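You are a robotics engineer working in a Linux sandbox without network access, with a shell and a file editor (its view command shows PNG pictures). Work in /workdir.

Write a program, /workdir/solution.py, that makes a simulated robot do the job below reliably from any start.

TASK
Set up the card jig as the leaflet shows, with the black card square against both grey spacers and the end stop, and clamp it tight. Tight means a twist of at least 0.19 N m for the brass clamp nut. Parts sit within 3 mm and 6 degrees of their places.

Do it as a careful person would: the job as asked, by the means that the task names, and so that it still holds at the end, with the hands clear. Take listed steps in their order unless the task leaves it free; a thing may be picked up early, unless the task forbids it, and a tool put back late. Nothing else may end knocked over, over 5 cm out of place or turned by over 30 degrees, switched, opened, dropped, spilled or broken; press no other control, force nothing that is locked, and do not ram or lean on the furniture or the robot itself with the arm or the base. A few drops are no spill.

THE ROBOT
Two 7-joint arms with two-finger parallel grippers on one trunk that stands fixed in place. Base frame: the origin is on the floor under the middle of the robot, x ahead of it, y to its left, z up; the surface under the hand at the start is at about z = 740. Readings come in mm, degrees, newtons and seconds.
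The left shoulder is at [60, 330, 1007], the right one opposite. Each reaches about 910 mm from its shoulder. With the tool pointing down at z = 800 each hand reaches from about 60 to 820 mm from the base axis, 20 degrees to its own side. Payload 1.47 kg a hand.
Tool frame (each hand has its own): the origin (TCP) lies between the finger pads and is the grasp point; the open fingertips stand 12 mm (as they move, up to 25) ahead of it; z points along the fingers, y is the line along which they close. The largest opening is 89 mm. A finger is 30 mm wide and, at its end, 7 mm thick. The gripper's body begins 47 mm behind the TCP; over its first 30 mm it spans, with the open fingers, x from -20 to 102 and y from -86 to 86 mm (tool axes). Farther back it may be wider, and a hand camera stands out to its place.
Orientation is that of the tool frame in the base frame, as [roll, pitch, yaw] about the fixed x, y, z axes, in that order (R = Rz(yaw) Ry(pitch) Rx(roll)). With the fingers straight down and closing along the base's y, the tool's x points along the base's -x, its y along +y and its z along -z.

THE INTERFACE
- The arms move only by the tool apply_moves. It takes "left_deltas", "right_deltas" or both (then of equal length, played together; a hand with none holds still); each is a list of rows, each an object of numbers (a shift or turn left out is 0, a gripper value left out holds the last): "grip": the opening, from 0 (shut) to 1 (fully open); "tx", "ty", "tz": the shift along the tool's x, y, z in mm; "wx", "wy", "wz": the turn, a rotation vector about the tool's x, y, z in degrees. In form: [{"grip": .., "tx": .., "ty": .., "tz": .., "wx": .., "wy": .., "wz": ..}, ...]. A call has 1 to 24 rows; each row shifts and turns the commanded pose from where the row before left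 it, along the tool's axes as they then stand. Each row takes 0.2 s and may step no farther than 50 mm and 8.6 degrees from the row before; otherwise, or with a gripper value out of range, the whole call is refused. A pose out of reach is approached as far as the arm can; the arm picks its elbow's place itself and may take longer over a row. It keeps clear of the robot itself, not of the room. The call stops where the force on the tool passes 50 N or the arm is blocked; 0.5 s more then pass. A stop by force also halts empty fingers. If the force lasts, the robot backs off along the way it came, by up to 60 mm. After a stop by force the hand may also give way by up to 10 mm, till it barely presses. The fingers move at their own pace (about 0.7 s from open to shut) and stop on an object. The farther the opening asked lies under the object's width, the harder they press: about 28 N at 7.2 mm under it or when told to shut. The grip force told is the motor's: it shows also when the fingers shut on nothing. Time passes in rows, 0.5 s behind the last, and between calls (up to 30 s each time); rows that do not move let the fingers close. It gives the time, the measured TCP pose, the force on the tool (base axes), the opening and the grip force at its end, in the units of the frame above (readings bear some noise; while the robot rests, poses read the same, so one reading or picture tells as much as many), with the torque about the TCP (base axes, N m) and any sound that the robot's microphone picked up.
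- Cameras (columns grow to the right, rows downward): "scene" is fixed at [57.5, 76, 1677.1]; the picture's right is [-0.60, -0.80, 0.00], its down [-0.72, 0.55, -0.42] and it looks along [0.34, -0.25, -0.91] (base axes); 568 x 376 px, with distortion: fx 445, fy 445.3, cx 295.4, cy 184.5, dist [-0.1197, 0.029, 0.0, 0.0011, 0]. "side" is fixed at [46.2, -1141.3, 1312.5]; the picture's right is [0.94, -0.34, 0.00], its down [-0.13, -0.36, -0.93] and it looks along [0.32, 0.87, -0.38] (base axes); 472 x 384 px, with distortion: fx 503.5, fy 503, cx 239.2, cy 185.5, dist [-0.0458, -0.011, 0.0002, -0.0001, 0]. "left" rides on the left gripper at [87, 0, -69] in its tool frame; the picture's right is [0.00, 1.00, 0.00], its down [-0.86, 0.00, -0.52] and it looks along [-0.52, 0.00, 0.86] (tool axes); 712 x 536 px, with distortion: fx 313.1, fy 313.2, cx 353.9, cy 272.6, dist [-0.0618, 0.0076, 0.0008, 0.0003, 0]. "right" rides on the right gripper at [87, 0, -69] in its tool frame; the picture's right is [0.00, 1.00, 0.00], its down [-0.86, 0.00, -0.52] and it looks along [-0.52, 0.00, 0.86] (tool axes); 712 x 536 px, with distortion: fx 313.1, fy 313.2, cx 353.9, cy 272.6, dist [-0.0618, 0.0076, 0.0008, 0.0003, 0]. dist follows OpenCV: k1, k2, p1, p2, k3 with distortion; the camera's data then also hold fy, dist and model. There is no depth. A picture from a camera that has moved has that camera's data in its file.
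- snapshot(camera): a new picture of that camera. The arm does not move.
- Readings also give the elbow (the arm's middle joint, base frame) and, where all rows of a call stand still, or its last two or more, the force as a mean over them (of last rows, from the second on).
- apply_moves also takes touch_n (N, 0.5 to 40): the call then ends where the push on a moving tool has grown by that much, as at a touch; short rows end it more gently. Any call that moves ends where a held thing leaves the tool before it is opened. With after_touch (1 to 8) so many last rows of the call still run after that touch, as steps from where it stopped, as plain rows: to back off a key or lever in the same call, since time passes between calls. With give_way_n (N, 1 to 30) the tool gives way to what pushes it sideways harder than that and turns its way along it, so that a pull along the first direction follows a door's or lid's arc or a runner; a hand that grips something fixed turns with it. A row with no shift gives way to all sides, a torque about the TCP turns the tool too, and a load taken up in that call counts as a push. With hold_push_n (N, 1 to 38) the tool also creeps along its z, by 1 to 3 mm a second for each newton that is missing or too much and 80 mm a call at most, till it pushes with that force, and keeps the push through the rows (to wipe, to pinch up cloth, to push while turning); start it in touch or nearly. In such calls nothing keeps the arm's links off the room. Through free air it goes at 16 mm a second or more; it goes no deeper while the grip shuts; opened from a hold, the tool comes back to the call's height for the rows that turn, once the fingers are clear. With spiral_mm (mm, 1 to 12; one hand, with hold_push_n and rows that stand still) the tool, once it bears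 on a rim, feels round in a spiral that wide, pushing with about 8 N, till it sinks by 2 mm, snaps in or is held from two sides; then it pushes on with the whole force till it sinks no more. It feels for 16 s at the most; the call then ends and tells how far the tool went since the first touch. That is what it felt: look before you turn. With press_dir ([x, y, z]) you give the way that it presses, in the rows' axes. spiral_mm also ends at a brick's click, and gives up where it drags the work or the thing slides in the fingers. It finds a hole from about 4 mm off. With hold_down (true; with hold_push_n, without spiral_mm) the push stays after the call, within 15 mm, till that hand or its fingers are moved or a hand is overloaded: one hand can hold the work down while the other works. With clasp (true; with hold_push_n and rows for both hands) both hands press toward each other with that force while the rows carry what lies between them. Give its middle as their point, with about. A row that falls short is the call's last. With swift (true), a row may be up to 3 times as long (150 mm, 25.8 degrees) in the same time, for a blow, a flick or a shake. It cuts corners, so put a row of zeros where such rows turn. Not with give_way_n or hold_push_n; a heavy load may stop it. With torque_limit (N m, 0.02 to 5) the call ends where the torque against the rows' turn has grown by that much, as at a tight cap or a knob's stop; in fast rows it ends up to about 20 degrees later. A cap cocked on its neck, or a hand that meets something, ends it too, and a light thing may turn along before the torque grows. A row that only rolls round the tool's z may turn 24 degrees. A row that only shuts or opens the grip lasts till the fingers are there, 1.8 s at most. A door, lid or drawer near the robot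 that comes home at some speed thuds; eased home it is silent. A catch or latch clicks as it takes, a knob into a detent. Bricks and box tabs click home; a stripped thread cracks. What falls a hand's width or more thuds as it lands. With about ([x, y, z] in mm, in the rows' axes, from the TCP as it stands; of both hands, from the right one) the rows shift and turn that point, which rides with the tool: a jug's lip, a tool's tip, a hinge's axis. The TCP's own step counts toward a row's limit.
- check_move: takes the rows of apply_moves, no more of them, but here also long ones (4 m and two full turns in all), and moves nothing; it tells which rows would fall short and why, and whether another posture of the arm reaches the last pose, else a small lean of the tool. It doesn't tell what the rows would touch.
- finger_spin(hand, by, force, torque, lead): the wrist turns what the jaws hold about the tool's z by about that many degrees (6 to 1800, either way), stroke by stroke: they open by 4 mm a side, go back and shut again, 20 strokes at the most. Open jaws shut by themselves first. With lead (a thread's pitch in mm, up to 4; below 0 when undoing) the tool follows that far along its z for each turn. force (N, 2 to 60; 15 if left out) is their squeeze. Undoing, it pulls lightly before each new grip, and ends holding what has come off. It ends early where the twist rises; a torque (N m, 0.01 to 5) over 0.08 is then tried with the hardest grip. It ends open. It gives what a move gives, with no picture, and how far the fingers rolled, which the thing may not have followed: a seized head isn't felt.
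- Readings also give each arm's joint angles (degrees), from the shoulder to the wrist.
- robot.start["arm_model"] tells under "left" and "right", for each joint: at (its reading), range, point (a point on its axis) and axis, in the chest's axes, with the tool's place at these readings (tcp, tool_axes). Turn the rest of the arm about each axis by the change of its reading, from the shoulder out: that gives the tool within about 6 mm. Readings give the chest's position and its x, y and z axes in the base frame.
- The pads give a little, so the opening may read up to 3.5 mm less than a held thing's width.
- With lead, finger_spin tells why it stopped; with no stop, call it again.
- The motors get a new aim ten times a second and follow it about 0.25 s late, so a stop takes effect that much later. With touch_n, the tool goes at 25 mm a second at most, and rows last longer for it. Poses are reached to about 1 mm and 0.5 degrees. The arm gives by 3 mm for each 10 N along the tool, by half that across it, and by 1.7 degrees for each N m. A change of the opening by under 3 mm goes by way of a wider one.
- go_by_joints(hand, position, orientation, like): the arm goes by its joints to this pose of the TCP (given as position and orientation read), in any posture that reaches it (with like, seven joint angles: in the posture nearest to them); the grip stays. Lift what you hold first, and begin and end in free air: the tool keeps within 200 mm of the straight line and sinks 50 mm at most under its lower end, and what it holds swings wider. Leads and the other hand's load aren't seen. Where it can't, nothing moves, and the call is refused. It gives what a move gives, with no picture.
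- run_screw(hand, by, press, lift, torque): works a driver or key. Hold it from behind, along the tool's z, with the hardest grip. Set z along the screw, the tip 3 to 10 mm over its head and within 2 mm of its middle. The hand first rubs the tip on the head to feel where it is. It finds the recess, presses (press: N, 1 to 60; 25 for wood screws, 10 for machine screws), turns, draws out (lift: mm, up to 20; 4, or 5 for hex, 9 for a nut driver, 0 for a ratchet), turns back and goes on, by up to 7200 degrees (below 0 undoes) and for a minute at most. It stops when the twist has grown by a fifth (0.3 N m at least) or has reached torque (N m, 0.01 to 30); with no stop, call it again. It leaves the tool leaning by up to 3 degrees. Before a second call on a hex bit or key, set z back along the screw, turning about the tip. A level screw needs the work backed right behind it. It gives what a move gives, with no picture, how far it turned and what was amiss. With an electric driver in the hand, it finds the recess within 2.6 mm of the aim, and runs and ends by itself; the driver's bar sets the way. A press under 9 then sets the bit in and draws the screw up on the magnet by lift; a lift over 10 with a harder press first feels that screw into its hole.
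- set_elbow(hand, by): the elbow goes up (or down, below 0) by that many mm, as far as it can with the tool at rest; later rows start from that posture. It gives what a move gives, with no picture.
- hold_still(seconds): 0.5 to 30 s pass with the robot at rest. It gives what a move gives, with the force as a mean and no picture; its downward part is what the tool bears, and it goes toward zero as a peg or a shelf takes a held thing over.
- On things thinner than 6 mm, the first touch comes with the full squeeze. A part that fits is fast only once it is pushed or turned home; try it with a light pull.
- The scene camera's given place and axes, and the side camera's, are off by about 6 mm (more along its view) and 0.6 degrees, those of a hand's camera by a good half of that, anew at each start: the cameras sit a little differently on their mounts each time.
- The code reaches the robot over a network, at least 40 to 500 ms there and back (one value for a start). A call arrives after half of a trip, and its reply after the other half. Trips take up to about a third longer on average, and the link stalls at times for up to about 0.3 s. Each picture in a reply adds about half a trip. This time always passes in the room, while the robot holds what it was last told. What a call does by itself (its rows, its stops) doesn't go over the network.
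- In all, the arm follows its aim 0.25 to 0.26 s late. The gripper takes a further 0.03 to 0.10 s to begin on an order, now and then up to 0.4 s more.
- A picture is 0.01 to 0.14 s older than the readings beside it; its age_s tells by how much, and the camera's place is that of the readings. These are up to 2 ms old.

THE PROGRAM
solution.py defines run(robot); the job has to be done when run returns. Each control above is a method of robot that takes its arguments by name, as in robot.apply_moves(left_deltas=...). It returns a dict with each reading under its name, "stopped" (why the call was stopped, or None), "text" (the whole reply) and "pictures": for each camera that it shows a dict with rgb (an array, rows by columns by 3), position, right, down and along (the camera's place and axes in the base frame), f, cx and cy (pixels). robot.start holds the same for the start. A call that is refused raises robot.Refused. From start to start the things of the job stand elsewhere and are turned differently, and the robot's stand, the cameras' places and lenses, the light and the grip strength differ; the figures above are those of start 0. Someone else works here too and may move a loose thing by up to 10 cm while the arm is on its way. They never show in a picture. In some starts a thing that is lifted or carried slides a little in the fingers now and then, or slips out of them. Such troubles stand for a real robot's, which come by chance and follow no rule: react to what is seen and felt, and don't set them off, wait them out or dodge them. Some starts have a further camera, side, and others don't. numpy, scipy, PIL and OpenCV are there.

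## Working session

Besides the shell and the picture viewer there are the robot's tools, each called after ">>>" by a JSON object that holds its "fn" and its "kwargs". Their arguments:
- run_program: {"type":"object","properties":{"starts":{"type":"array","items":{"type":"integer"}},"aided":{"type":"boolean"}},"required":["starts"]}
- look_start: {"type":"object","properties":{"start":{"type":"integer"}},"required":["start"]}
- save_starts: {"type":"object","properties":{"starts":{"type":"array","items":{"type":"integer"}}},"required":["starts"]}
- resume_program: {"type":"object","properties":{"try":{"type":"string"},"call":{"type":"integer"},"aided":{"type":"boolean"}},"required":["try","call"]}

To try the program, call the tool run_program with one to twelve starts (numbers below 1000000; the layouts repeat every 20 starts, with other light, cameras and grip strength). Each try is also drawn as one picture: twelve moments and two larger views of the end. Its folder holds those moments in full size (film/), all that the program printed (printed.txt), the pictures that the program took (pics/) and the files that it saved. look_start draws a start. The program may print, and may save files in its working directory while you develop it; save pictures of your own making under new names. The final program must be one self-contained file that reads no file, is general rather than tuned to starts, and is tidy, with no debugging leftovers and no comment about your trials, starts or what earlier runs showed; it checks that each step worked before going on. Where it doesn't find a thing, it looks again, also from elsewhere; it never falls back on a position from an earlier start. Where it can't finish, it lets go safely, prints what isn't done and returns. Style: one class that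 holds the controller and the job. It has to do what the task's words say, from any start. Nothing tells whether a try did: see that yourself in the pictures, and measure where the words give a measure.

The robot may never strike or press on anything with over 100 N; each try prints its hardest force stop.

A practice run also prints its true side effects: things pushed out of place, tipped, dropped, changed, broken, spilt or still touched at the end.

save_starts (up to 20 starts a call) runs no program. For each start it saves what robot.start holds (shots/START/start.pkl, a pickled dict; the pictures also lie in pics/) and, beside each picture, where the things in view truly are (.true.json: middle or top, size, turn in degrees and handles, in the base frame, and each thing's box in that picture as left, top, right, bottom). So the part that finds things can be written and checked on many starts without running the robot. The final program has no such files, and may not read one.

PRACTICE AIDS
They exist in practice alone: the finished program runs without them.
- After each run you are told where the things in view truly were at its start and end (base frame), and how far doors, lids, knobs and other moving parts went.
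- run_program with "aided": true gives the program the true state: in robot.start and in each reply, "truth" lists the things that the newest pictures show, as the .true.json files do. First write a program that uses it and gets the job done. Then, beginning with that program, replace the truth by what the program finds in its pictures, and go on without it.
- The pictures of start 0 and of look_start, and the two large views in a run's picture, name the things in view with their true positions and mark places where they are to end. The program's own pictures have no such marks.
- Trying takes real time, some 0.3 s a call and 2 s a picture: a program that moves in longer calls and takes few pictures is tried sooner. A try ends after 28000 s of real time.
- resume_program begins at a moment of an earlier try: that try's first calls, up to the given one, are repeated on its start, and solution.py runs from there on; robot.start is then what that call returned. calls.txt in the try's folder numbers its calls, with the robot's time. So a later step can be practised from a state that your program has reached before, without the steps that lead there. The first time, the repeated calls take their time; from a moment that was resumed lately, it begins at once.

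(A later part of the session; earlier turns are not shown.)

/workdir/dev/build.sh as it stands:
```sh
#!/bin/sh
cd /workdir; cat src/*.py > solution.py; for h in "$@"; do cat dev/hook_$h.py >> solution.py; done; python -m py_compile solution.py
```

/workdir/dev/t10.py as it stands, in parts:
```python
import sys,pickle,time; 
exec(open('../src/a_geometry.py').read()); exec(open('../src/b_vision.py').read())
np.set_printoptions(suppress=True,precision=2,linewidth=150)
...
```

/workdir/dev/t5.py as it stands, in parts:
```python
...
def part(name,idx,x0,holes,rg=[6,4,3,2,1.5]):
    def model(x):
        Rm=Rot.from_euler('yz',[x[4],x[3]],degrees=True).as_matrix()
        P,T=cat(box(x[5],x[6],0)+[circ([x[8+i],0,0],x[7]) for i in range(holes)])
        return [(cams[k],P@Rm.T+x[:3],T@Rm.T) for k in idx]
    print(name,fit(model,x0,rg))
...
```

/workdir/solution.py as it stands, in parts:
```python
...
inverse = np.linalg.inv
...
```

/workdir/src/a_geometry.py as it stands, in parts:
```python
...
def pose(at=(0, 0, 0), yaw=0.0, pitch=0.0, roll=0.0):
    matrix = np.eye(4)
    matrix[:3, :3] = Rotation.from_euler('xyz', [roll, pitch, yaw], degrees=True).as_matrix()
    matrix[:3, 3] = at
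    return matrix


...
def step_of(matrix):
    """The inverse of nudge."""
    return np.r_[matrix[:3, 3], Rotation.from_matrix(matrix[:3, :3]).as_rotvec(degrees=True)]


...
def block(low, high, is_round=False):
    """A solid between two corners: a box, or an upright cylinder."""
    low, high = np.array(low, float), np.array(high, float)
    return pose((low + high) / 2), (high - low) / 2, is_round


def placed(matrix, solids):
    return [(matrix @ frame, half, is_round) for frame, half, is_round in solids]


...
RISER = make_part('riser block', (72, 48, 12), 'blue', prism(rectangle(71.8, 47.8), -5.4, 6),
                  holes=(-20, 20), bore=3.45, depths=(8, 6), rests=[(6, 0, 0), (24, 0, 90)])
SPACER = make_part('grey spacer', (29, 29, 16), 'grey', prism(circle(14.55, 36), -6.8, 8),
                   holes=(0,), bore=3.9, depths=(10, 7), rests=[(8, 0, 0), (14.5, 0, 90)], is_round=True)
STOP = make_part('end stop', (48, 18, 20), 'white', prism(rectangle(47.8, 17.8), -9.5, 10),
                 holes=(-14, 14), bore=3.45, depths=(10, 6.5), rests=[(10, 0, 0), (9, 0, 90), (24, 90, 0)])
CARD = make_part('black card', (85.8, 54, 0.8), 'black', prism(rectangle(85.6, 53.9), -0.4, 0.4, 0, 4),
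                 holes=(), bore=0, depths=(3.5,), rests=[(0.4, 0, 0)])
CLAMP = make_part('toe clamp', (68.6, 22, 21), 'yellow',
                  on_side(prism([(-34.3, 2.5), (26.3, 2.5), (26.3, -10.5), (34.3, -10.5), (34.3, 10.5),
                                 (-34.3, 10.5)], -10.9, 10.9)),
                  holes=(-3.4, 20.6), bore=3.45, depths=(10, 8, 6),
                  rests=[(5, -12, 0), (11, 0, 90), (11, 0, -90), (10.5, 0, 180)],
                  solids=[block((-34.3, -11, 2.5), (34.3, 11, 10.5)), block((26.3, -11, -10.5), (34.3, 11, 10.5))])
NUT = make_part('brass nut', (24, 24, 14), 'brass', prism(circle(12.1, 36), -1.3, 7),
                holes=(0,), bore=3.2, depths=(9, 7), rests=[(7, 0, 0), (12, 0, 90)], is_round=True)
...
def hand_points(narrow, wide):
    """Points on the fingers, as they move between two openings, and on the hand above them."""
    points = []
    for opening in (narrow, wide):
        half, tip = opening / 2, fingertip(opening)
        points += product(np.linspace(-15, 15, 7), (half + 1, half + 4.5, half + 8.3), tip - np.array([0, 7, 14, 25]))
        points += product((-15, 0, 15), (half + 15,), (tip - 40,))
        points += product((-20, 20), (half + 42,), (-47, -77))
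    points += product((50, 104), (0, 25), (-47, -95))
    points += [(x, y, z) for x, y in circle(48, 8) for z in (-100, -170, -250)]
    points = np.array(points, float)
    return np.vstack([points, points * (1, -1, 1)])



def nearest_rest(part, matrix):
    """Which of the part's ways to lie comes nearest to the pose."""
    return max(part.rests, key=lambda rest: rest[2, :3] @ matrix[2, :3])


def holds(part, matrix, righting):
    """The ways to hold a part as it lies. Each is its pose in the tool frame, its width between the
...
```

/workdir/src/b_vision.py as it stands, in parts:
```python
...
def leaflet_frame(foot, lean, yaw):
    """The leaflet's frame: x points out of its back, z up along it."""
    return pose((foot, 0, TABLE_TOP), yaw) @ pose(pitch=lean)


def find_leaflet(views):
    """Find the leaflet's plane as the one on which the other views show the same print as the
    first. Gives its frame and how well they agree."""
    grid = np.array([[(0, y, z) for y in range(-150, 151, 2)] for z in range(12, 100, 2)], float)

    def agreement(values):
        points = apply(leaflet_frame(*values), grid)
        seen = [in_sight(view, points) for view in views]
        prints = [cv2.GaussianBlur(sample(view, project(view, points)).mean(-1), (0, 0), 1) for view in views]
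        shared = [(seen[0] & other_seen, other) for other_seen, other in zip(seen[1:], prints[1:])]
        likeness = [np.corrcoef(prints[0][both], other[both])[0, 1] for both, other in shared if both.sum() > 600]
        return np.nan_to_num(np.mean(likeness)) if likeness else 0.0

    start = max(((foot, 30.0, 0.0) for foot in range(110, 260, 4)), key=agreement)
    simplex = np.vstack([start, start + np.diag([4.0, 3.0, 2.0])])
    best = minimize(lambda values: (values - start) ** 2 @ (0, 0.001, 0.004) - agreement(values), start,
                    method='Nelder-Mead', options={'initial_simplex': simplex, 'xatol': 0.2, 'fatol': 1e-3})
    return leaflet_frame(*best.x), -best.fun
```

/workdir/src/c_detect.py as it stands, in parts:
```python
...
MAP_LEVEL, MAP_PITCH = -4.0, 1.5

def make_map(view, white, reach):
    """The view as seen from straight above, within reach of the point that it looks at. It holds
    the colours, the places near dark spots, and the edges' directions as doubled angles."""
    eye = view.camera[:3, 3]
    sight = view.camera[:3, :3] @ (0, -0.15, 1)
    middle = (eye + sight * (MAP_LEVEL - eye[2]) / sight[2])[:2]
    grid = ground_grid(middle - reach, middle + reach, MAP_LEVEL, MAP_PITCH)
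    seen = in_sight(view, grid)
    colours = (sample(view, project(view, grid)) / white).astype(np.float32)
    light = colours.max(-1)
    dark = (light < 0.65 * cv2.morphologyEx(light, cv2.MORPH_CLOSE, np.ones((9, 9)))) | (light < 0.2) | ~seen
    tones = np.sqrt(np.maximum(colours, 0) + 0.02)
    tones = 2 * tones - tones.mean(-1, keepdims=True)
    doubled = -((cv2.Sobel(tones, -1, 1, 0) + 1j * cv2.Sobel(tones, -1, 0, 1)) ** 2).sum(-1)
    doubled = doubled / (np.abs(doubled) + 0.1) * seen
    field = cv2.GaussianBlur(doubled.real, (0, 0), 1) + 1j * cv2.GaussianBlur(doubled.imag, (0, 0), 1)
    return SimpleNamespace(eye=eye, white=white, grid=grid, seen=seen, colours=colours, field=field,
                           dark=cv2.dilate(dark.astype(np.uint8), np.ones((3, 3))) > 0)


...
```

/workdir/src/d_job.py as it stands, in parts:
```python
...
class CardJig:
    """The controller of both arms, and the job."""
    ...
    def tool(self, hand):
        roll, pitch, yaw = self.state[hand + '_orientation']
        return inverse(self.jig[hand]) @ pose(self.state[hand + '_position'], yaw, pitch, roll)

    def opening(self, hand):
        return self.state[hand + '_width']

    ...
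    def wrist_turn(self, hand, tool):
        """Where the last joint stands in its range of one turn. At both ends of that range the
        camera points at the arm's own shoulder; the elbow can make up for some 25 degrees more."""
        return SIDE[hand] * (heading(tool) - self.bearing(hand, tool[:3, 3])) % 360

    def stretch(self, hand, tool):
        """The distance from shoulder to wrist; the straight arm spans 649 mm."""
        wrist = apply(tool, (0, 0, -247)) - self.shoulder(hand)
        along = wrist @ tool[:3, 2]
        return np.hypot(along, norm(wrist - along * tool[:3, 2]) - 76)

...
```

```bash
cd /workdir; cat src/d_job.py
```

```text
# ---------------------------------------------------------------------------------- the job

CALIBRATION_VIEWS = (((30, 0), 270, 30, 15), ((0, -75), 185, 30, -8), ((0, 75), 190, 40, 8),
                     ((-20, 0), 170, 105, 0), ((0, 0), 200, 160, 25))     # aim, distance, wrist turn, lean
LOOKOUTS = ((10, 0), (0, -130), (100, 300), (0, 140), (110, -80), (110, 120), (110, 450), (-30, 320))
CARD_DROP = (-1.5, -5.5, 5.0)   # where the card is let go, from its seat: a finger needs room by the spacers
CARD_GAP = 0.6                  # the card counts as touching within this
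NUT_TORQUE = 0.28               # N m; safely over the 0.19 that counts as tight
BLOCKED = 100.0                 # the cost of a pose in which the hand would touch something


class Unfinished(Exception):
    """The job cannot go on; the text says why."""


class CardJig:
    """The controller of both arms, and the job."""

    def __init__(self, robot):
        self.robot = robot
        self.state = robot.start
        self.jig = {}                                           # the plate's pose, as each arm reads it
        self.mount = dict.fromkeys(SIDE, CAMERA_MOUNT)
        self.white = {}                                         # for each hand that is calibrated
        self.active = None                                      # the hand that is over the bench
        self.load = None                                        # the hold on the part in that hand
        self.leaflet = []
        self.loose = []                                         # (part, pose) as last seen
        self.seated = []                                        # (part, pose) on the jig

    # ------------------------------------------------------------------ the arms

    def tool(self, hand):
        roll, pitch, yaw = self.state[hand + '_orientation']
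        return inverse(self.jig[hand]) @ pose(self.state[hand + '_position'], yaw, pitch, roll)

    def opening(self, hand):
        return self.state[hand + '_width']

    def shoulder(self, hand):
        return apply(inverse(self.jig[hand]), (60, 330 * SIDE[hand], 1007))

    def bearing(self, hand, point):
        x, y, _ = point - self.shoulder(hand)
        return np.degrees(np.arctan2(y, x))

    def wrist_turn(self, hand, tool):
        """Where the last joint stands in its range of one turn. At both ends of that range the
        camera points at the arm's own shoulder; the elbow can make up for some 25 degrees more."""
        return SIDE[hand] * (heading(tool) - self.bearing(hand, tool[:3, 3])) % 360

    def stretch(self, hand, tool):
        """The distance from shoulder to wrist; the straight arm spans 649 mm."""
        wrist = apply(tool, (0, 0, -247)) - self.shoulder(hand)
        along = wrist @ tool[:3, 2]
        return np.hypot(along, norm(wrist - along * tool[:3, 2]) - 76)

    def turn_toward(self, hand, start, goal):
        """The turn about the vertical from start to goal that the wrist can make."""
        joint = self.state[hand + '_joint angles'][6] + 180
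        now = joint + wrap(self.wrist_turn(hand, start) - joint)
        ends = self.wrist_turn(hand, goal) + np.array([-360, 0, 360])
        end = min(ends[(ends > -15) & (ends < 375)], key=lambda value: abs(value - now))
        swing = wrap(self.bearing(hand, goal[:3, 3]) - self.bearing(hand, start[:3, 3]))
        return SIDE[hand] * (end - now) + swing

    def nearer_hand(self, point):
        return min(SIDE, key=lambda hand: norm(self.shoulder(hand) - point) - 60 * (hand == self.active))

    # ------------------------------------------------------------------ moving

    def send(self, hand, rows, **options):
        """Play rows; False if the robot stopped them."""
        for first in range(0, len(rows), 24):
            self.state = self.robot.apply_moves(**{hand + '_deltas': rows[first:first + 24]}, **options)
            if self.state['stopped']:
                return False
        return True

    def move(self, hand, goal, pace=35.0, turn=None, opening=None, **options):
        """Go straight to a pose, by pace mm a row; False if the robot stopped on the way."""
        start = self.tool(hand)
        way = [start] + between(start, goal, pace, turn)
        rows = [dict(zip(('tx', 'ty', 'tz', 'wx', 'wy', 'wz'), step_of(inverse(last) @ here).tolist()))
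                for last, here in zip(way, way[1:])]
        if opening is not None:
            rows[0]['grip'] = min(1.0, float(opening) / FULL_OPENING)
        return self.send(hand, rows, **options)

    def shift(self, hand, by, pace=35.0, **options):
        return self.move(hand, pose(by) @ self.tool(hand), pace, **options)

    def settle(self, hand, goal, within):
        """Correct the error that a move has left; False if the robot stopped."""
        for _ in range(5):
            error = goal[:3, 3] - self.tool(hand)[:3, 3]
            if norm(error[:2]) < within and abs(error[2]) < 1.5:
                break
            if not self.shift(hand, 0.7 * error, 5):
                return False
        return True

    def grip(self, hand, opening):
        self.send(hand, [{'grip': float(np.clip(opening / FULL_OPENING, 0, 1))}])

    def travel(self, hand, goal, opening=None):
        """Go to a pose over the things on the bench; False if the hand did not get there."""
        self.take_over(hand)
        points = hand_points(self.opening(hand), opening or self.opening(hand))
        if self.load:
            points = np.vstack([points, apply(self.load.held, self.load.part.edges[::2, :3])])
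        pace = 22 if self.load else 40
        start, solids = self.tool(hand), self.obstacles() + [UNSEEN]
        turn = self.turn_toward(hand, start, goal)
        for height in range(20, 240, 8):
            up, over = (raised(end, max(0.0, height - end[2, 3])) for end in (start, goal))
            swept = np.vstack([apply(tool, points) for tool in [up] + between(up, over, 12, turn)])
            if clearance(swept, solids).min() > 9:
                break
        if up[2, 3] > start[2, 3] + 2 and not self.move(hand, up, pace / 2):
            return False
        if not self.move(hand, over, pace, turn, opening):
            return False
        if apart(self.tool(hand), over) > 6 and not self.move(hand, over, pace):
            return False
        if apart(self.tool(hand), over) > 6:
            return False
        return over[2, 3] < goal[2, 3] + 2 or self.move(hand, goal, 10, touch_n=10)

    def park(self, hand):
        """Take a hand up and away to its own side."""
        start, side, plate = self.tool(hand), SIDE[hand], self.jig[hand][:3, 3]
        if start[2, 3] < 130:
            self.shift(hand, (0, 0, 130 - start[2, 3]))
        spot = apply(inverse(self.jig[hand]), (330, side * max(330, 370 + side * plate[1]), plate[2] + 290))
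        goal = downward(spot, self.bearing(hand, spot) + side * 40)
        self.move(hand, goal, 45, self.turn_toward(hand, self.tool(hand), goal))

    def take_over(self, hand):
        """Clear the bench for this hand."""
        if self.active != hand:
            self.park('left' if hand == 'right' else 'right')
            self.active = hand

    # ------------------------------------------------------------------ looking

    def look(self, hand):
        picture = self.robot.snapshot(camera=hand)['pictures'][hand]
        tool = self.tool(hand)
        return make_view(picture, tool @ self.mount[hand], placed(tool, hand_solids(self.opening(hand))))

    def look_at(self, hand, point, distance, turn=25.0, lean=12.0):
        """Picture a point from above, with the wrist at the given place in its range."""
        bearing = self.bearing(hand, point)
        sight = np.array([-np.sin(np.radians(22)), 0, np.cos(np.radians(22))])
        about = downward((0, 0, 0), bearing + SIDE[hand] * turn, lean) @ pose(-CAMERA_MOUNT[:3, 3] - distance * sight)
        for toward_shoulder in range(0, 45, 4):
            goal = pose(point, bearing) @ pose(pitch=-toward_shoulder) @ pose(yaw=-bearing) @ about
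            gap = clearance(apply(goal, hand_points(FULL_OPENING, FULL_OPENING)), self.obstacles()).min()
            if self.stretch(hand, goal) < 625 and gap > 12:
                break
        self.travel(hand, goal, FULL_OPENING)
        self.state = self.robot.hold_still(seconds=0.5)
        return self.look(hand)

    def find_plate(self):
        """Place the jig roughly, from the first pictures or else from new ones."""
        pictures = self.state['pictures']
        score, plate = max((spot_plate(fixed_view(pictures[name])) for name in ('scene', 'right', 'left')),
                           key=lambda result: result[0])
        lookouts = [(430, -100), (430, -350), (430, 150), (580, -100)]
        while score < 0.75:
            if not lookouts:
                raise Unfinished('the jig plate was not found')
            self.jig = dict.fromkeys(SIDE, pose((*lookouts.pop(0), PLATE_HEIGHT)))
            view = self.look_at(self.nearer_hand(np.zeros(3)), np.zeros(3), 420)
            score, plate = spot_plate(reframed(view, self.jig['right']))
        self.jig = dict.fromkeys(SIDE, plate)

    def ready(self, hand):
        """Before a hand's first work, measure the plate and the camera's mount with it."""
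        for _ in range(3):
            if hand in self.white:
                return hand
            views = [self.look_at(hand, np.array([*aim, 0]), *stance) for aim, *stance in CALIBRATION_VIEWS]
            score, plate = spot_plate(reframed(views[0], self.jig[hand]))
            plate = inverse(self.jig[hand]) @ plate if score > 0.75 and not self.white else np.eye(4)
            correction, plate, support = calibrate(views, plate)
            if support > 0.7:
                self.mount[hand] = self.mount[hand] @ correction
                measured = self.jig[hand] @ plate
                self.jig.update({arm: measured for arm in SIDE if arm not in self.white})
                views = [reframed(view, inverse(plate)) for view in views]
                for view in views:
                    view.camera = view.camera @ correction
                self.white[hand] = find_white(views[0])
                self.leaflet = self.leaflet or find_leaflet(views[:3])
                for view in views[2::-1]:
                    self.scan(hand, view)
        raise Unfinished('the jig plate could not be measured')

    def solids(self, things, but=None):
        """The solids of (part, pose) pairs, but for the one at the given pose."""
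        return [solid for part, matrix in things for solid in placed(matrix, part.solids)
                if but is None or norm(matrix[:3, 3] - but[:3, 3]) > 8]

    def obstacles(self, but=None):
        return FIXTURES + self.leaflet + self.solids(self.seated) + self.solids(self.loose, but)

    def floors(self):
        """What a loose part may lie on."""
        return SURFACES + self.solids([thing for thing in self.seated if thing[0] in (RISER, CARD)])

    def scan(self, hand, view, sought=None):
        """Bring the list of loose parts up to date with a view; gives the poses of the sought kind."""
        wanted = list(dict.fromkeys(step.part for step in STEPS[len(self.seated):]))
        taken = CLAMP_RESTS + NEIGHBOURS + self.leaflet + self.solids(self.seated)
        reach = 0.9 * view.camera[2, 3]
        found = survey(wanted, sought, view, self.white[hand], reach, self.floors(), taken)

        def stands(part, matrix):
            """Whether an earlier sighting still holds."""
            gone = part is sought and norm(matrix[:2, 3] - aim_of(view)) < reach - 40 and in_sight(
                view, apply(matrix, part.edges[:, :3])).all()
            return not gone and all(other is not part or norm(matrix[:3, 3] - place[:3, 3]) > 22
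                                    for other, place in found)

        self.loose = found + [thing for thing in self.loose if thing[0] in wanted and stands(*thing)]
        return [matrix for part, matrix in found if part is sought]

    def forget(self, matrix):
        self.loose = [thing for thing in self.loose if norm(thing[1][:3, 3] - matrix[:3, 3]) > 8]

    def inspect(self, part, point):
        """Measure the part near this point from two close views. Gives its pose and the views, or None."""
        hand = self.ready(self.nearer_hand(point))
        aside = apply(pose(yaw=self.bearing(hand, point)), (0, -50 * np.sign(point[1]), 0))
        views, guesses = [], []
        for aim in (point + aside, point):
            views.append(self.look_at(hand, aim, 185))
            guesses += [guess for guess in self.scan(hand, views[-1], part) if norm(guess[:2, 3] - point[:2]) < 50]
        fits = []
        for guess in guesses:
            others = self.solids(self.seated) + self.solids([thing for thing in self.loose if thing[0] is not part])
            fits.append(fit_resting(part, guess, [behind(view, others) for view in views], self.floors()))
        fits = [(matrix, support) for matrix, support in fits if support > 0.6]
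        if not fits:
            return None
        matrix, _ = max(fits, key=lambda fit: fit[1] - 0.01 * norm(fit[0][:2, 3] - point[:2]))
        self.forget(matrix)
        self.loose.append((part, matrix))
        return matrix, views

    def locate(self, part):
        """Find a loose part of this kind: where it was last seen, else round there, else anywhere."""
        lookouts = [np.array([*place, BOARD_TOP]) for place in LOOKOUTS]
        if part is SPACER:
            lookouts.insert(0, lookouts.pop(2))
        misses = 0
        while lookouts and misses < 6:
            known = [matrix for other, matrix in self.loose if other is part]
            if known:
                matrix = min(known, key=lambda matrix: norm(matrix[:3, 3]))
                result = self.inspect(part, matrix[:3, 3])
                if result:
                    return result
                misses += 1
                self.forget(matrix)
                lookouts.insert(0, matrix[:3, 3])
            hand = self.ready(self.nearer_hand(lookouts[0]))
            self.scan(hand, self.look_at(hand, lookouts.pop(0), 270, turn=25 + 20 * misses), part)
        raise Unfinished(f'the {part.name} was not found')

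    # ------------------------------------------------------------------ planning a hold

    def effort(self, hand, tool, points, solids):
        """How awkward a pose is for the hand: BLOCKED or more if it touches something."""
        stretch = self.stretch(hand, tool)
        if not 290 < stretch < 642:
            return np.inf
        gap = clearance(apply(tool, points), solids).min()
        wrist = abs(self.wrist_turn(hand, tool) - 180) + 2 * max(0.0, tilt(tool) - 20)
        return (0.5 * max(0.0, stretch - 615) + 3 * max(0.0, 4 - gap) + BLOCKED * (gap < 1)
                + 0.15 * max(0.0, wrist - 165) + 2 * (1 - np.cos(np.radians(heading(tool)))))

    def best_target(self, hold, targets, solids):
        """The easiest of the poses to bring a held part to, and its cost."""
< truncated lines 289-294 >
... at one of the targets."""
        solids = self.obstacles(matrix)
        options = []
        for (held, across, cost), hand, room in product(holds(part, matrix, righting), SIDE, (7, 3.5)):
            points = hand_points(across, min(across + 2 * room, FULL_OPENING))
            cost += 3 * (room < 7) + (hand != self.active) + self.effort(hand, matrix @ inverse(held), points, solids)
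            options.append(SimpleNamespace(part=part, hand=hand, held=held, across=across, room=room, cost=cost))
        best = SimpleNamespace(cost=np.inf)
        for hold in sorted(options, key=lambda hold: hold.cost):
            if hold.cost >= best.cost:
                break
            hold.target, cost = self.best_target(hold, targets, solids)
            hold.cost += cost
            if hold.cost < best.cost:
                best = hold
        return best

    def free_places(self, lie, but=None):
        """The given pose, at any yaw, in the roomiest places on the board."""
        frame, half, _ = BOARD
        places = ground_grid((-80, -170), (81, 171), BOARD_TOP, 10).reshape(-1, 3)
        standing = [solid for solid in self.obstacles(but) if solid[0][2, 3] + solid[1][2] > BOARD_TOP + 1]
        room = np.minimum(clearance(places + (0, 0, 4), standing), (half - np.abs(places - frame[:3, 3]))[:, :2].min(1))
        targets = []
        while not targets or room.max() > 38:
            place = places[room.argmax()]
            targets += [pose(place, yaw) @ lie for yaw in range(0, 360, 30)]
            room[norm(places - place, axis=1) < 50] = 0
        return targets

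    # ------------------------------------------------------------------ handling a part

    def holding(self):
        return self.load.across - 5 < self.opening(self.load.hand) < self.load.across + 4

    def take(self, hold, matrix, views):
        """Look once more from just above the part, then grip it; False if that failed."""
        part, hand = hold.part, self.ready(hold.hand)
        if not self.travel(hand, matrix @ inverse(hold.held) @ pose((0, 0, -32)), hold.across + 2 * hold.room):
            return False
        others = self.solids(self.seated) + self.solids(self.loose, matrix)
        views = [behind(view, others) for view in views + [self.look(hand)]]
        seen, _ = fit_resting(part, matrix, views, self.floors())
        seen, support = fit_part(part, seen, views[-1:], (2, 2, 0.1, 0.1, 0.1, 2), (4, 2.5, 1.5))
        if support < 0.55:
            return False
        tool = seen @ inverse(hold.held)
        above = tool @ pose((0, 0, -16))
        if self.move(hand, above, 8, touch_n=6) and self.settle(hand, above, 0.8):
            self.move(hand, tool, 2.5, touch_n=4)
        if apart(self.tool(hand), tool) < 4.5:
            hold.held = inverse(self.tool(hand)) @ seen
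            self.grip(hand, 0)
            self.load = hold
            if self.holding():
                hold.held = squeezed(part, hold.held)
                self.forget(matrix)
                self.draw_clear(seen)
                return True
            self.load = None
            self.grip(hand, hold.across + 2 * hold.room)
        self.move(hand, self.tool(hand) @ pose((0, 0, -35)), 12)
        return False

    def draw_clear(self, matrix):
        """Slide a gripped part out from under the card's overhang, so that lifting it leaves the card."""
        for card in [place for part, place in self.loose if part is CARD]:
            outline = apply(inverse(card) @ matrix, self.load.part.edges[:, :3])
            under = outline[(np.abs(outline[:, :2]) < CARD.size[:2] / 2 + 3).all(1) & (outline[:, 2] < 3)]
            if len(under):
                depths = CARD.size[:2] / 2 + 6 - np.abs(under[:, :2]).min(0)
                axis = depths.argmin()
                away = card[:2, axis] * np.sign(under[:, axis].mean())
                self.shift(self.load.hand, (*(away * depths[axis]), 0.5), 3, touch_n=15)

    def measure_hold(self):
        """See how the part sits in the fingers, as it may have slid; False if it is not seen there."""
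        hold = self.load
        view, tool = self.look(hold.hand), self.tool(hold.hand)
        slides = sorted(product((0, -4, 4), (0, 4, 8), (0, -12, 12)), key=lambda slide: np.abs(slide) @ (1, 1, 0.3))
        best, best_support = None, 0.5
        for x, z, pitch in slides:
            guess = pose((x, 0, z)) @ turned(hold.held, pose(pitch=pitch))
            matrix, support = fit_part(hold.part, tool @ guess, [view], (3, 0.7, 1.5, 0.3, 2.5, 0.3), axes=tool)
            if support > best_support + 0.03:
                best, best_support = matrix, support
            if best_support > 0.75:
                break
        if best is not None:
            hold.held = inverse(tool) @ best
        return best is not None

    def carry(self, target):
        """Bring the held part to a pose in free air; False if it is lost or cannot get there."""
        hold = self.load
        arrived = self.travel(hold.hand, target @ inverse(hold.held))
        return arrived and self.holding() and self.measure_hold()

    def let_go(self):
        """Open the fingers and draw them back. Gives the part's pose as it was let go."""
        hold, self.load = self.load, None
        matrix = self.tool(hold.hand) @ hold.held
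        self.grip(hold.hand, hold.across + 5)
        self.move(hold.hand, self.tool(hold.hand) @ pose((0, 0, -35)), 8)
        return matrix

    def set_down(self, target):
        """Put the held part on the board, to be taken anew."""
        hold = self.load
        self.carry(raised(target, 12))
        if self.holding():
            self.move(hold.hand, raised(target @ inverse(hold.held), -10), 2, touch_n=3)
        self.release()

    def release(self):
        """Let go of a part that is not at its seat, or of nothing if it has slipped out."""
        part = self.load.part
        matrix = self.let_go()
        matrix[2, 3] = max(floor_under(matrix[None, :3, 3], self.floors())[0], TABLE_TOP) + part.size[2] / 2
        self.loose.append((part, matrix))

    def give_up_hold(self):
        """Be rid of the held part safely after a failed move."""
        hold = self.load
        if self.holding():
            lie = nearest_rest(hold.part, self.tool(hold.hand) @ hold.held)
            self.set_down(self.best_target(hold, self.free_places(raised(lie, 3)), self.obstacles())[0])
        else:
            print(f'The {hold.part.name} slipped out of the fingers.')
            self.release()

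    def rearrange(self, part, matrix, views):
        """Turn a part that lies on its side, or move one that cannot go to its seat from where it lies."""
        lie = nearest_rest(part, matrix)
        hold = SimpleNamespace(cost=np.inf)
        if lie is not part.rests[0]:
            targets = [target for tipped in tippings(part, lie) for target in self.free_places(tipped, matrix)]
            hold = self.plan(part, matrix, targets, righting=True)
        if hold.cost >= BLOCKED:
            hold = self.plan(part, matrix, self.free_places(raised(lie, 3), matrix))
        if hold.cost >= BLOCKED + 35:
            raise Unfinished(f'the {part.name} lies where neither hand can take it')
        if self.take(hold, matrix, views):
            self.set_down(hold.target)

    # ------------------------------------------------------------------ the steps

    def push_on_pins(self, step):
        """Lower the held part on to its pins; False if it did not go on."""
        hold = self.load
        hand = hold.hand
        for _ in range(3):
            if not self.carry(raised(hold.target, step.rise + 10)):
                return False
            goal = hold.target @ inverse(hold.held)
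            if self.effort(hand, goal, hand_points(hold.across, hold.across), self.obstacles()) > BLOCKED + 15:
                return False
            above = raised(goal, step.rise + 2.5)
            if self.move(hand, above, 3, touch_n=10) and self.settle(hand, above, 0.4):
                self.shift(hand, (0, 0, goal[2, 3] - self.tool(hand)[2, 3] - 3), 1.5, touch_n=9)
            if self.holding() and self.tool(hand)[2, 3] - goal[2, 3] > step.home:
                down = -self.tool(hand)[2, :3]
                self.send(hand, [{'tz': 0.0}] * 2, hold_push_n=12, spiral_mm=4, press_dir=down.tolist())
            if self.holding() and self.tool(hand)[2, 3] - goal[2, 3] < step.home:
                return True
        return False

    def lay_card(self, step):
        """Lower the held card on to the riser, a little short of the spacers and the end stop."""
        hold = self.load
        if not self.carry(raised(hold.target, 12)):
            return False
        goal = hold.target @ inverse(hold.held)
        if self.move(hold.hand, raised(goal, 3), 3, touch_n=5) and self.settle(hold.hand, raised(goal, 3), 0.4):
            self.shift(hold.hand, (0, 0, -12), 1, touch_n=2.5)
        return self.holding() and self.tool(hold.hand)[2, 3] - goal[2, 3] < 1

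    def is_seated(self, step, matrix):
        """Whether a pose is that of the step's part on its pins, or of the card on the riser."""
        error = inverse(step.seat) @ matrix
        turn = 0 if step.part.is_round else abs(step_of(error)[5])
        turn = min(turn, 180 - turn) if step.part.symmetric else turn
        if step.part is CARD:
            return norm(error[:2, 3]) < 14 and abs(error[2, 3]) < 4 and tilt(matrix) < 6 and turn < 12
        return norm(error[:2, 3]) < 2.5 and -2 < error[2, 3] < step.home and tilt(matrix) < 5 and turn < 4

    def place(self, step):
        """Get the step's part to its seat, whatever happens to it on the way."""
        part = step.part
        turns = range(0, 360, 15) if part.is_round else (0, 180) if part.symmetric else (0,)
        seats = [pose(CARD_DROP if part is CARD else (0, 0, 0)) @ step.seat @ pose(yaw=turn) for turn in turns]
        for _ in range(12):
            matrix, views = self.locate(part)
            if self.is_seated(step, matrix):
                self.forget(matrix)
                return matrix
            hold = self.plan(part, matrix, seats) if nearest_rest(part, matrix) is part.rests[0] else None
            if hold is None or hold.cost >= BLOCKED + 25 * (part is CARD):
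                self.rearrange(part, matrix, views)
            elif self.take(hold, matrix, views):
                if not (self.lay_card if part is CARD else self.push_on_pins)(step):
                    self.give_up_hold()
                    continue
                matrix = self.let_go()
                view = behind(self.look(hold.hand), self.solids(self.seated))
                matrix[2, 3] = matrix[2, 3] if part is NUT else step.seat[2, 3]
                matrix, support = fit_part(part, matrix, [view], (1.5, 1.5, 1.5, 0.5, 0.5, 2))
                if support > 0.55 and self.is_seated(step, matrix):
                    return matrix
                self.loose.append((part, matrix))
        raise Unfinished(f'the {part.name} could not be put in its place')

    def square_card(self):
        """Slide the card into its corner with the fingertips, till it is seen to touch all three stops."""
        hand = self.ready(self.nearer_hand(np.zeros(3)))
        index = [part for part, _ in self.seated].index(CARD)
        seat = STEPS[index].seat
        for press in (3, 4, 6, 8, None):
            view = self.look_at(hand, seat[:3, 3], 160)
            for i, (part, matrix) in enumerate(self.seated[:index + 1]):
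                if part is not RISER:
                    over = self.solids(self.seated[index + 1:])
                    matrix, support = fit_part(part, matrix, [behind(view, over)], (3, 3, 0.2, 0.1, 0.1, 3), (10, 6, 3, 1.5))
                    if support > 0.55:
                        self.seated[i] = part, matrix
                    elif part is CARD:
                        raise Unfinished('the card is no longer seen on the riser')
            card = self.seated[index][1]
            if max(card_gaps(card, self.seated)) < CARD_GAP:
                return
            if press:
                touch = downward(card[:3, 3] + (0, 4, fingertip(0)), 0)
                if self.travel(hand, raised(touch, 16), opening=1):
                    self.shift(hand, (0, 0, -22), 2, touch_n=2)
                    goal = pose(seat[:3, 3] - card[:3, 3] + (3.5, 4, 0)) @ self.tool(hand)
                    goal[2, 3] = self.tool(hand)[2, 3]
                    self.move(hand, goal, 0.8, hold_push_n=press)
                    self.shift(hand, (0, 0, 25), 4)
                    self.seated[index] = CARD, seat
        raise Unfinished('the card is not square against the spacers and the end stop')

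    def tighten(self):
        """Run the nut down its stud and tighten it."""
        seat = STEPS[-1].seat
        hand = self.ready(self.nearer_hand(seat[:3, 3]))
        yaw = self.bearing(hand, seat[:3, 3]) + SIDE[hand] * 180 + 75
        for _ in range(3):
            nut = self.seated[-1][1]
            tool = downward((*seat[:2, 3], nut[2, 3] - 2 + fingertip(NUT.size[0])), yaw)
            tight = False
            if self.travel(hand, raised(tool, 22), NUT.size[0] + 12) and self.settle(hand, raised(tool, 22), 0.5):
                self.move(hand, tool, 3, touch_n=5)
                self.settle(hand, tool, 0.5)
                for _ in range(6):
                    self.state = self.robot.finger_spin(hand=hand, by=1800, lead=1.0, torque=NUT_TORQUE)
                    if self.state['stopped']:
                        tight = 'torque asked for' in self.state['stopped']
                        break
                self.grip(hand, NUT.size[0] + 14)
                self.shift(hand, (0, 0, 35), 8)
            view = self.look(hand)
            nut, support = max((fit_part(NUT, raised(seat, height), [view], (0.4, 0.4, 3, 0.1, 0.1, 0.1))
                                for height in (0, 3, 6)), key=lambda fit: fit[1])
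            if support > 0.5:
                self.seated[-1] = NUT, nut
                if tight and nut[2, 3] < seat[2, 3] + 1.8:
                    return
        raise Unfinished('the nut is not tight')

    def run(self):
        try:
            self.find_plate()
            self.ready('right')
            for step in STEPS:
                self.seated.append((step.part, self.place(step)))
                print(f'The {step.part.name} is in its place.')
                if step.part in (CARD, NUT):
                    self.square_card()
            self.tighten()
            self.square_card()
            print('The card is square and clamped tight.')
        except (Unfinished, self.robot.Refused) as problem:
            if self.load:
                self.give_up_hold()
            left = [step.part.name for step in STEPS[len(self.seated):]] + ['clamping']
            print(f'Not finished: {problem}. Still to do: {", ".join(left)}.')
        if self.active:
            self.park(self.active)


def run(robot):
    CardJig(robot).run()
```

```bash
cd /workdir; sed -n 283,300p src/d_job.py; cat dev/hook_log.py dev/common.py dev/t15.py; ps aux | grep t15 | head; nproc
```

```text
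        wrist = abs(self.wrist_turn(hand, tool) - 180) + 2 * max(0.0, tilt(tool) - 20)
        return (0.5 * max(0.0, stretch - 615) + 3 * max(0.0, 4 - gap) + BLOCKED * (gap < 1)
                + 0.15 * max(0.0, wrist - 165) + 2 * (1 - np.cos(np.radians(heading(tool)))))

    def best_target(self, hold, targets, solids):
        """The easiest of the poses to bring a held part to, and its cost."""
        points = hand_points(hold.across, hold.across + 5)
        costs = [self.effort(hold.hand, target @ inverse(hold.held), points, solids) for target in targets]
        return targets[np.argmin(costs)], min(costs)

    def plan(self, part, matrix, targets, righting=False):
        """The easiest hold by which the part can be taken from its pose and put at one of the targets."""
        solids = self.obstacles(matrix)
        options = []
        for (held, across, cost), hand, room in product(holds(part, matrix, righting), SIDE, (7, 3.5)):
            points = hand_points(across, min(across + 2 * room, FULL_OPENING))
            cost += 3 * (room < 7) + (hand != self.active) + self.effort(hand, matrix @ inverse(held), points, solids)
            options.append(SimpleNamespace(part=part, hand=hand, held=held, across=across, room=room, cost=cost))

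# ---- dev logging
import pickle as _pk
np.set_printoptions(suppress=True, precision=2, linewidth=200)
def _note(self, *a):
    h = self.active or 'right'
    print(f"[{self.state['time_s']:.0f}]", *[round(float(x), 2) if isinstance(x, (float, np.floating)) else x for x in a],
          '| F', self.state[h + '_contact_force'], 'w', self.state[h + '_width'])
CardJig.note = _note
_LOG = []; _TRUTH = []
class _Spy:
    def __init__(s, r): s._r = r; s.n = 0; s.start = r.start; s.Refused = r.Refused; s.truth = r.start.get('truth')
    def __getattr__(s, k):
        f = getattr(s._r, k)
        def g(**kw):
            r = f(**kw); s.n += 1
            if k == 'snapshot': s.truth = r.get('truth'); s.pic = r['pictures'][kw['camera']]
            else:
                extra = {a: b for a, b in r.items() if not a.startswith(('left', 'right', 'chest', 'truth', 'text', 'time', 'pictures')) and b}
                extra.update({a: b for a, b in r.items() if 'short' in a})
                if extra: print(f'   call {s.n} {k}', extra)
            return r
        return g
_look = CardJig.look
def _look2(self, hand):
    v = _look(self, hand)
    import inspect
    _LOG.append(dict(hand=hand, call=self.robot.n, by=[f.function for f in inspect.stack()[1:4]], pic=self.robot.pic, truth=self.robot.truth, tool=self.tool(hand), jig=self.jig[hand].copy(),
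                     mount=self.mount[hand].copy(), w=self.opening(hand), cal=hand in self.calibrated, nseated=len(self.seated)))
    return v
CardJig.look = _look2
def run(robot):
    job = CardJig(_Spy(robot))
    try: job.run()
    finally: _pk.dump(dict(log=_LOG, jig=job.jig, mount=job.mount, leaflet=job.leaflet), open('log.pkl', 'wb'))
import sys,pickle,time,json,glob
for f in ('a_geometry','b_vision','c_detect'): exec(open(f'/workdir/src/{f}.py').read())
np.set_printoptions(suppress=True,precision=2,linewidth=170)
PN = {'end stop': STOP, 'toe clamp': CLAMP, 'brass clamp nut': NUT, 'riser block': RISER, 'metal card': CARD, 'grey spacer': SPACER}
SURVEY=sorted(glob.glob('/workdir/runs/00[67]_start*'))
def load(run): return pickle.load(open(run+'/log.pkl','rb'))
def view_of(D,e,jig=None,mount=None):
    h=e['hand']; jig=D['jig'][h] if jig is None else jig; mount=D['mount'][h] if mount is None else mount
    tool=inverse(jig)@e['jig']@e['tool']
    return make_view(e['pic'],tool@mount,placed(tool,hand_solids(e['w'])))
def montage(ims,out,cols,sc=1.0,labels=None):
    o=[]
    for i,im in enumerate(ims):
        im=cv2.resize(np.ascontiguousarray(np.clip(im,0,255).astype(np.uint8)[::-1,::-1,::-1]),None,fx=sc,fy=sc,interpolation=cv2.INTER_CUBIC if sc>1 else cv2.INTER_AREA)
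        if labels: cv2.putText(im,str(labels[i]),(5,15),0,0.5,(0,0,255),1)
        o.append(im)
    while len(o)%cols: o.append(o[0]*0)
    cv2.imwrite(out,np.vstack([np.hstack(o[i:i+cols]) for i in range(0,len(o),cols)]))
def true_pose(part, t):
    if part is CLAMP: return pose(t['centre'], t['yaw'], -t['tilt'] if t['tilt'] < 45 else 0, 90 if t['tilt'] > 45 else 0)
    return pose(t['centre'], t['yaw'] + (90 if part in (RISER, CARD) else 0))
def crop(v,m,p,half=None,n=260,dots=True):
    half=half or p.size[0]*0.5+16
    c=project(v,m[:3,3]); d=norm(v.camera[:3,3]-m[:3,3]); r=half*313/d
    gx,gy=np.meshgrid(np.linspace(-r,r,n),np.linspace(-r,r,n))
    im=np.clip(sample(v,np.dstack([gx+c[0],gy+c[1]])),0,255).astype(np.uint8).copy()
    E=showing(p,m,v)
    if dots and len(E):
        for q,w in zip(project(v,apply(m,E[:,:3])),evidence(p,m,v)[0]):
            u=(q-c+r)/(2*r)*(n-1); cv2.circle(im,(int(u[0]+.5),int(u[1]+.5)),1,(0,255,0) if w>.5 else (255,0,0),-1)
    return im
exec(open('/workdir/dev/common.py').read())
def true_pose(part, t):
    if part is CLAMP: return pose(t['centre'], t['yaw'], -t['tilt'] if t['tilt'] < 45 else 0, 90 if t['tilt'] > 45 else 0)
    return pose(t['centre'], t['yaw'] + (90 if part in (RISER, CARD) else 0))
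ALL=(RISER,SPACER,STOP,CARD,CLAMP,NUT); n=0; t0=time.time(); nv=0
for r in SURVEY[int(sys.argv[1])::int(sys.argv[2])]:
    D=load(r); W={}
    T={(t['name'],tuple(t['centre'])):t for e in D['log'] for t in e['truth'] if t['name'] in PN and t['centre'][2]>744}
    L,a=find_leaflet([view_of(D,D['log'][i]) for i in (0,1,2,4)]); print(r[-2:],'leaflet',step_of(L),round(a,2))
    taken=CLAMP_RESTS+NEIGHBOURS+placed(L,[block((-4, -215, -10), (200, 210, 320))])
    for i,e in enumerate(D['log']):
        v=view_of(D,e); h=e['hand']; J=D['jig'][h]; nv+=1
        if h not in W: W[h]=find_white(v)
        F=survey(ALL,(SPACER,STOP,NUT,CARD)[i%4],v,W[h],min(260,v.camera[2,3]),SURFACES,taken)
        tr=[(PN[t['name']],inverse(J)@true_pose(PN[t['name']],t)) for t in T.values()]
        for p,m in F:
            q=min((q for o,q in tr if o is p),key=lambda q:norm(m[:3,3]-q[:3,3])); d=norm(m[:3,3]-q[:3,3])
            ang=np.degrees(np.arccos(min(1,abs(m[:3,2]@q[:3,2])))); ax=0 if p.is_round else np.degrees(np.arccos(min(1,(abs if p.symmetric else float)(m[:3,0]@q[:3,0]))))
            n+=1
            if d>8 or ang>14 or ax>11: print('  false',r[-2:],i,p.name,np.array([d,ang,ax,likeness(p,m,v,W[h]),norm(v.camera[:3,3]-m[:3,3])]),m[:3,3])
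        for p,q in tr:
            px=project(v,q[:3,3]); 
            if in_sight(v,apply(q,p.edges[:,:3])).all() and norm(v.camera[:2,3]-q[:2,3])<0.7*v.camera[2,3] and not any(o is p and norm(m[:3,3]-q[:3,3])<8 for o,m in F): print('  miss',r[-2:],i,p.name,round(norm(v.camera[:3,3]-q[:3,3])))
print('found',n,'s/view',(time.time()-t0)/nv)
agent     2504  0.0  0.0   4320  2656 ?        S    17:21   0:00 grep t15
2
```

View /workdir/start0/pics/000_scene.png

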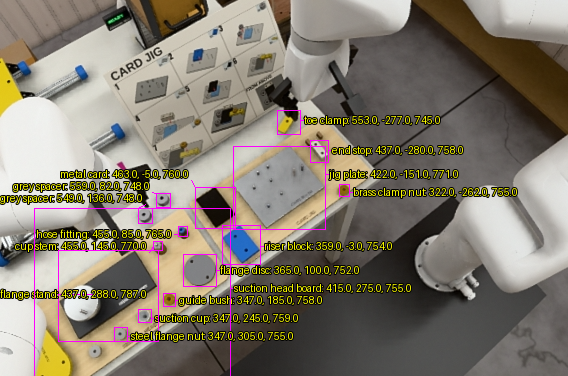

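```bash
cd /workdir; python - <<'E'
import re
p='src/b_vision.py'; s=open(p).read()
s=s.replace('''def nearest_rest(part, matrix):
    """Which of the part's ways to lie comes nearest to the pose."""
    return max(part.rests, key=lambda rest: rest[2, :3] @ matrix[2, :3])


''','')
s=s.replace('''    first. Gives its frame and how well they agree."""''','''    first. Gives the solids that the hands have to keep out of."""''')
s=s.replace('''    return leaflet_frame(*best.x), -best.fun''','''    frame = leaflet_frame(*best.x) if -best.fun > 0.6 else leaflet_frame(135, 30, 0)    # as near as it can stand
    return placed(frame, [block((-4, -215, -10), (200, 210, 320))])''')
open(p,'w').write(s)
p='src/c_detect.py'; s=open(p).read()
s=s.replace('''def make_map(view, white, reach):
    """The view as seen from straight above, within reach of the point that it looks at. It holds
    the colours, the places near dark spots, and the edges' directions as doubled angles."""
    eye = view.camera[:3, 3]
    sight = view.camera[:3, :3] @ (0, -0.15, 1)
    middle = (eye + sight * (MAP_LEVEL - eye[2]) / sight[2])[:2]
''','''def aim_of(view):
    """The middle of what a hand camera sees of the bench, past the fingers."""
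    eye, sight = view.camera[:3, 3], view.camera[:3, :3] @ (0, -0.15, 1)
    return (eye + sight * (MAP_LEVEL - eye[2]) / sight[2])[:2]


def make_map(view, white, reach):
    """The view as seen from straight above, within reach of the point that it looks at. It holds
    the colours, the places near dark spots, and the edges' directions as doubled angles."""
    eye, middle = view.camera[:3, 3], aim_of(view)
''')
open(p,'w').write(s)
p='src/a_geometry.py'; s=open(p).read()
s=s.replace('''points * (1, -1, 1)])



def''','''points * (1, -1, 1)])


def''')
open(p,'w').write(s)
E
cat > dev/hook_log.py <<'E'


# ---- dev logging
import pickle as _pk, inspect as _ins, time as _time
np.set_printoptions(suppress=True, precision=1, linewidth=220)
_LOG = []; _J = []
_PN = {'end stop': STOP, 'toe clamp': CLAMP, 'brass clamp nut': NUT, 'riser block': RISER, 'metal card': CARD, 'grey spacer': SPACER}
def _f(x):
    if isinstance(x, Part): return x.name
    if isinstance(x, np.ndarray) and x.shape == (4, 4):
        return str(np.r_[x[:3, 3], Rotation.from_matrix(x[:3, :3]).as_euler('xyz', degrees=True)])
    if isinstance(x, SimpleNamespace):
        if hasattr(x, 'image'): return 'view'
        if hasattr(x, 'seat'): return 'step ' + x.part.name
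        return '{' + ' '.join(f'{k}={_f(v)}' for k, v in vars(x).items()) + '}'
    if isinstance(x, (float, np.floating)): return f'{x:.2f}'
    if isinstance(x, (list, tuple)):
        return '(' + ', '.join(_f(v) for v in x[:8]) + (f'..{len(x)}' if len(x) > 8 else '') + ')'
    return str(x)
def _say(*a):
    j = _J[0]
    print(f"[{j.state['time_s']:.0f} c{j.robot.n}]", *[_f(x) for x in a])
class _Spy:
    def __init__(s, r): s._r = r; s.n = 0; s.start = r.start; s.Refused = r.Refused; s.truth = r.start.get('truth')
    def __getattr__(s, k):
        f = getattr(s._r, k)
        def g(**kw):
            r = f(**kw); s.n += 1
            if k == 'snapshot': s.truth = r.get('truth'); s.pic = r['pictures'][kw['camera']]
            else:
                extra = {a: b for a, b in r.items() if not a.startswith(('left', 'right', 'chest', 'truth', 'text', 'time', 'pictures')) and b}
                extra.update({a: b for a, b in r.items() if 'short' in a})
                if extra:
                    h = _J[0].active or 'right'
                    print(f'      call {s.n} {k}', [f.function for f in _ins.stack()[2:5]], extra, 'F', r[h + '_contact_force'], 'w', r[h + '_width'])
            return r
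        return g
_look = CardJig.look
def _look2(self, hand):
    v = _look(self, hand)
    _LOG.append(dict(hand=hand, call=self.robot.n, by=[f.function for f in _ins.stack()[1:5]], pic=self.robot.pic, truth=self.robot.truth, tool=self.tool(hand), jig=self.jig[hand].copy(),
                     mount=self.mount[hand].copy(), w=self.opening(hand), cal=hand in self.white, nseated=len(self.seated),
                     load=(self.load.part.name, self.load.held.copy()) if self.load else None))
    return v
CardJig.look = _look2
def _wrap(name, args=slice(0, 0), pre=False, post=None):
    f = getattr(CardJig, name)
    def g(self, *a, **k):
        if pre: _say('>', name, *a[args])
        r = f(self, *a, **k)
        _say('<', name, *(() if pre else a[args]), '->', r, *(post(self, *a) if post else ()))
        return r
    setattr(CardJig, name, g)
_wrap('plan', slice(0, 2)); _wrap('inspect', slice(0, 2)); _wrap('take', post=lambda s, h, *a: ('held', h.held, 'w', s.opening(h.hand)))
_wrap('measure_hold', post=lambda s: (s.load.held, 'pic', len(_LOG) - 1)); _wrap('let_go'); _wrap('push_on_pins', post=lambda s, st: (s.tool(s.load.hand) @ s.load.held,))
_wrap('lay_card', post=lambda s, st: (s.tool(s.load.hand) @ s.load.held,)); _wrap('rearrange', slice(0, 2), True); _wrap('give_up_hold', pre=True)
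_wrap('scan', post=lambda s, *a: ('pic', len(_LOG) - 1, [(p.name[-6:], m[:3, 3]) for p, m in s.loose]))
_wrap('is_seated', slice(0, 2)); _wrap('tighten', post=lambda s: (s.seated[-1],))
_travel = CardJig.travel
def _travel2(self, hand, goal, opening=None):
    r = _travel(self, hand, goal, opening)
    if not r: _say('!! travel failed', hand, goal, 'at', self.tool(hand), self.state[hand + '_joint angles'], 'stretch', self.stretch(hand, goal), 'wrist', self.wrist_turn(hand, goal))
    return r
CardJig.travel = _travel2
_fit = fit_part
def fit_part(part, guess, views, *a, **k):
    m, s = _fit(part, guess, views, *a, **k)
    by = _ins.currentframe().f_back.f_code.co_name
    if by in ('take', 'place', 'square_card', 'measure_hold', 'tighten', 'confirm'): _say('   fit', by, part, m, s, 'moved', step_of(inverse(guess) @ m), 'pic', len(_LOG) - 1)
    return m, s
_gaps = card_gaps
def card_gaps(*a):
    r = _gaps(*a); _say('   gaps', r); return r
_cal = calibrate
def calibrate(*a):
    r = _cal(*a); _say('   calibrate', r); return r
_leaf = find_leaflet
def find_leaflet(*a):
    r = _leaf(*a); _say('   leaflet', r[0][0]); return r
def run(robot):
    job = CardJig(_Spy(robot)); _J.append(job); t0 = _time.time()
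    try: job.run()
    finally:
        _say('end; real', _time.time() - t0, 'cpu', _time.process_time(), 'pictures', len(_LOG))
        _pk.dump(dict(log=_LOG, jig=job.jig, mount=job.mount, leaflet=job.leaflet), open('log.pkl', 'wb'))
E
sh dev/build.sh log; sleep 100; cat dev/o0 dev/o1 dev/o2
```

```text
(no output)
```

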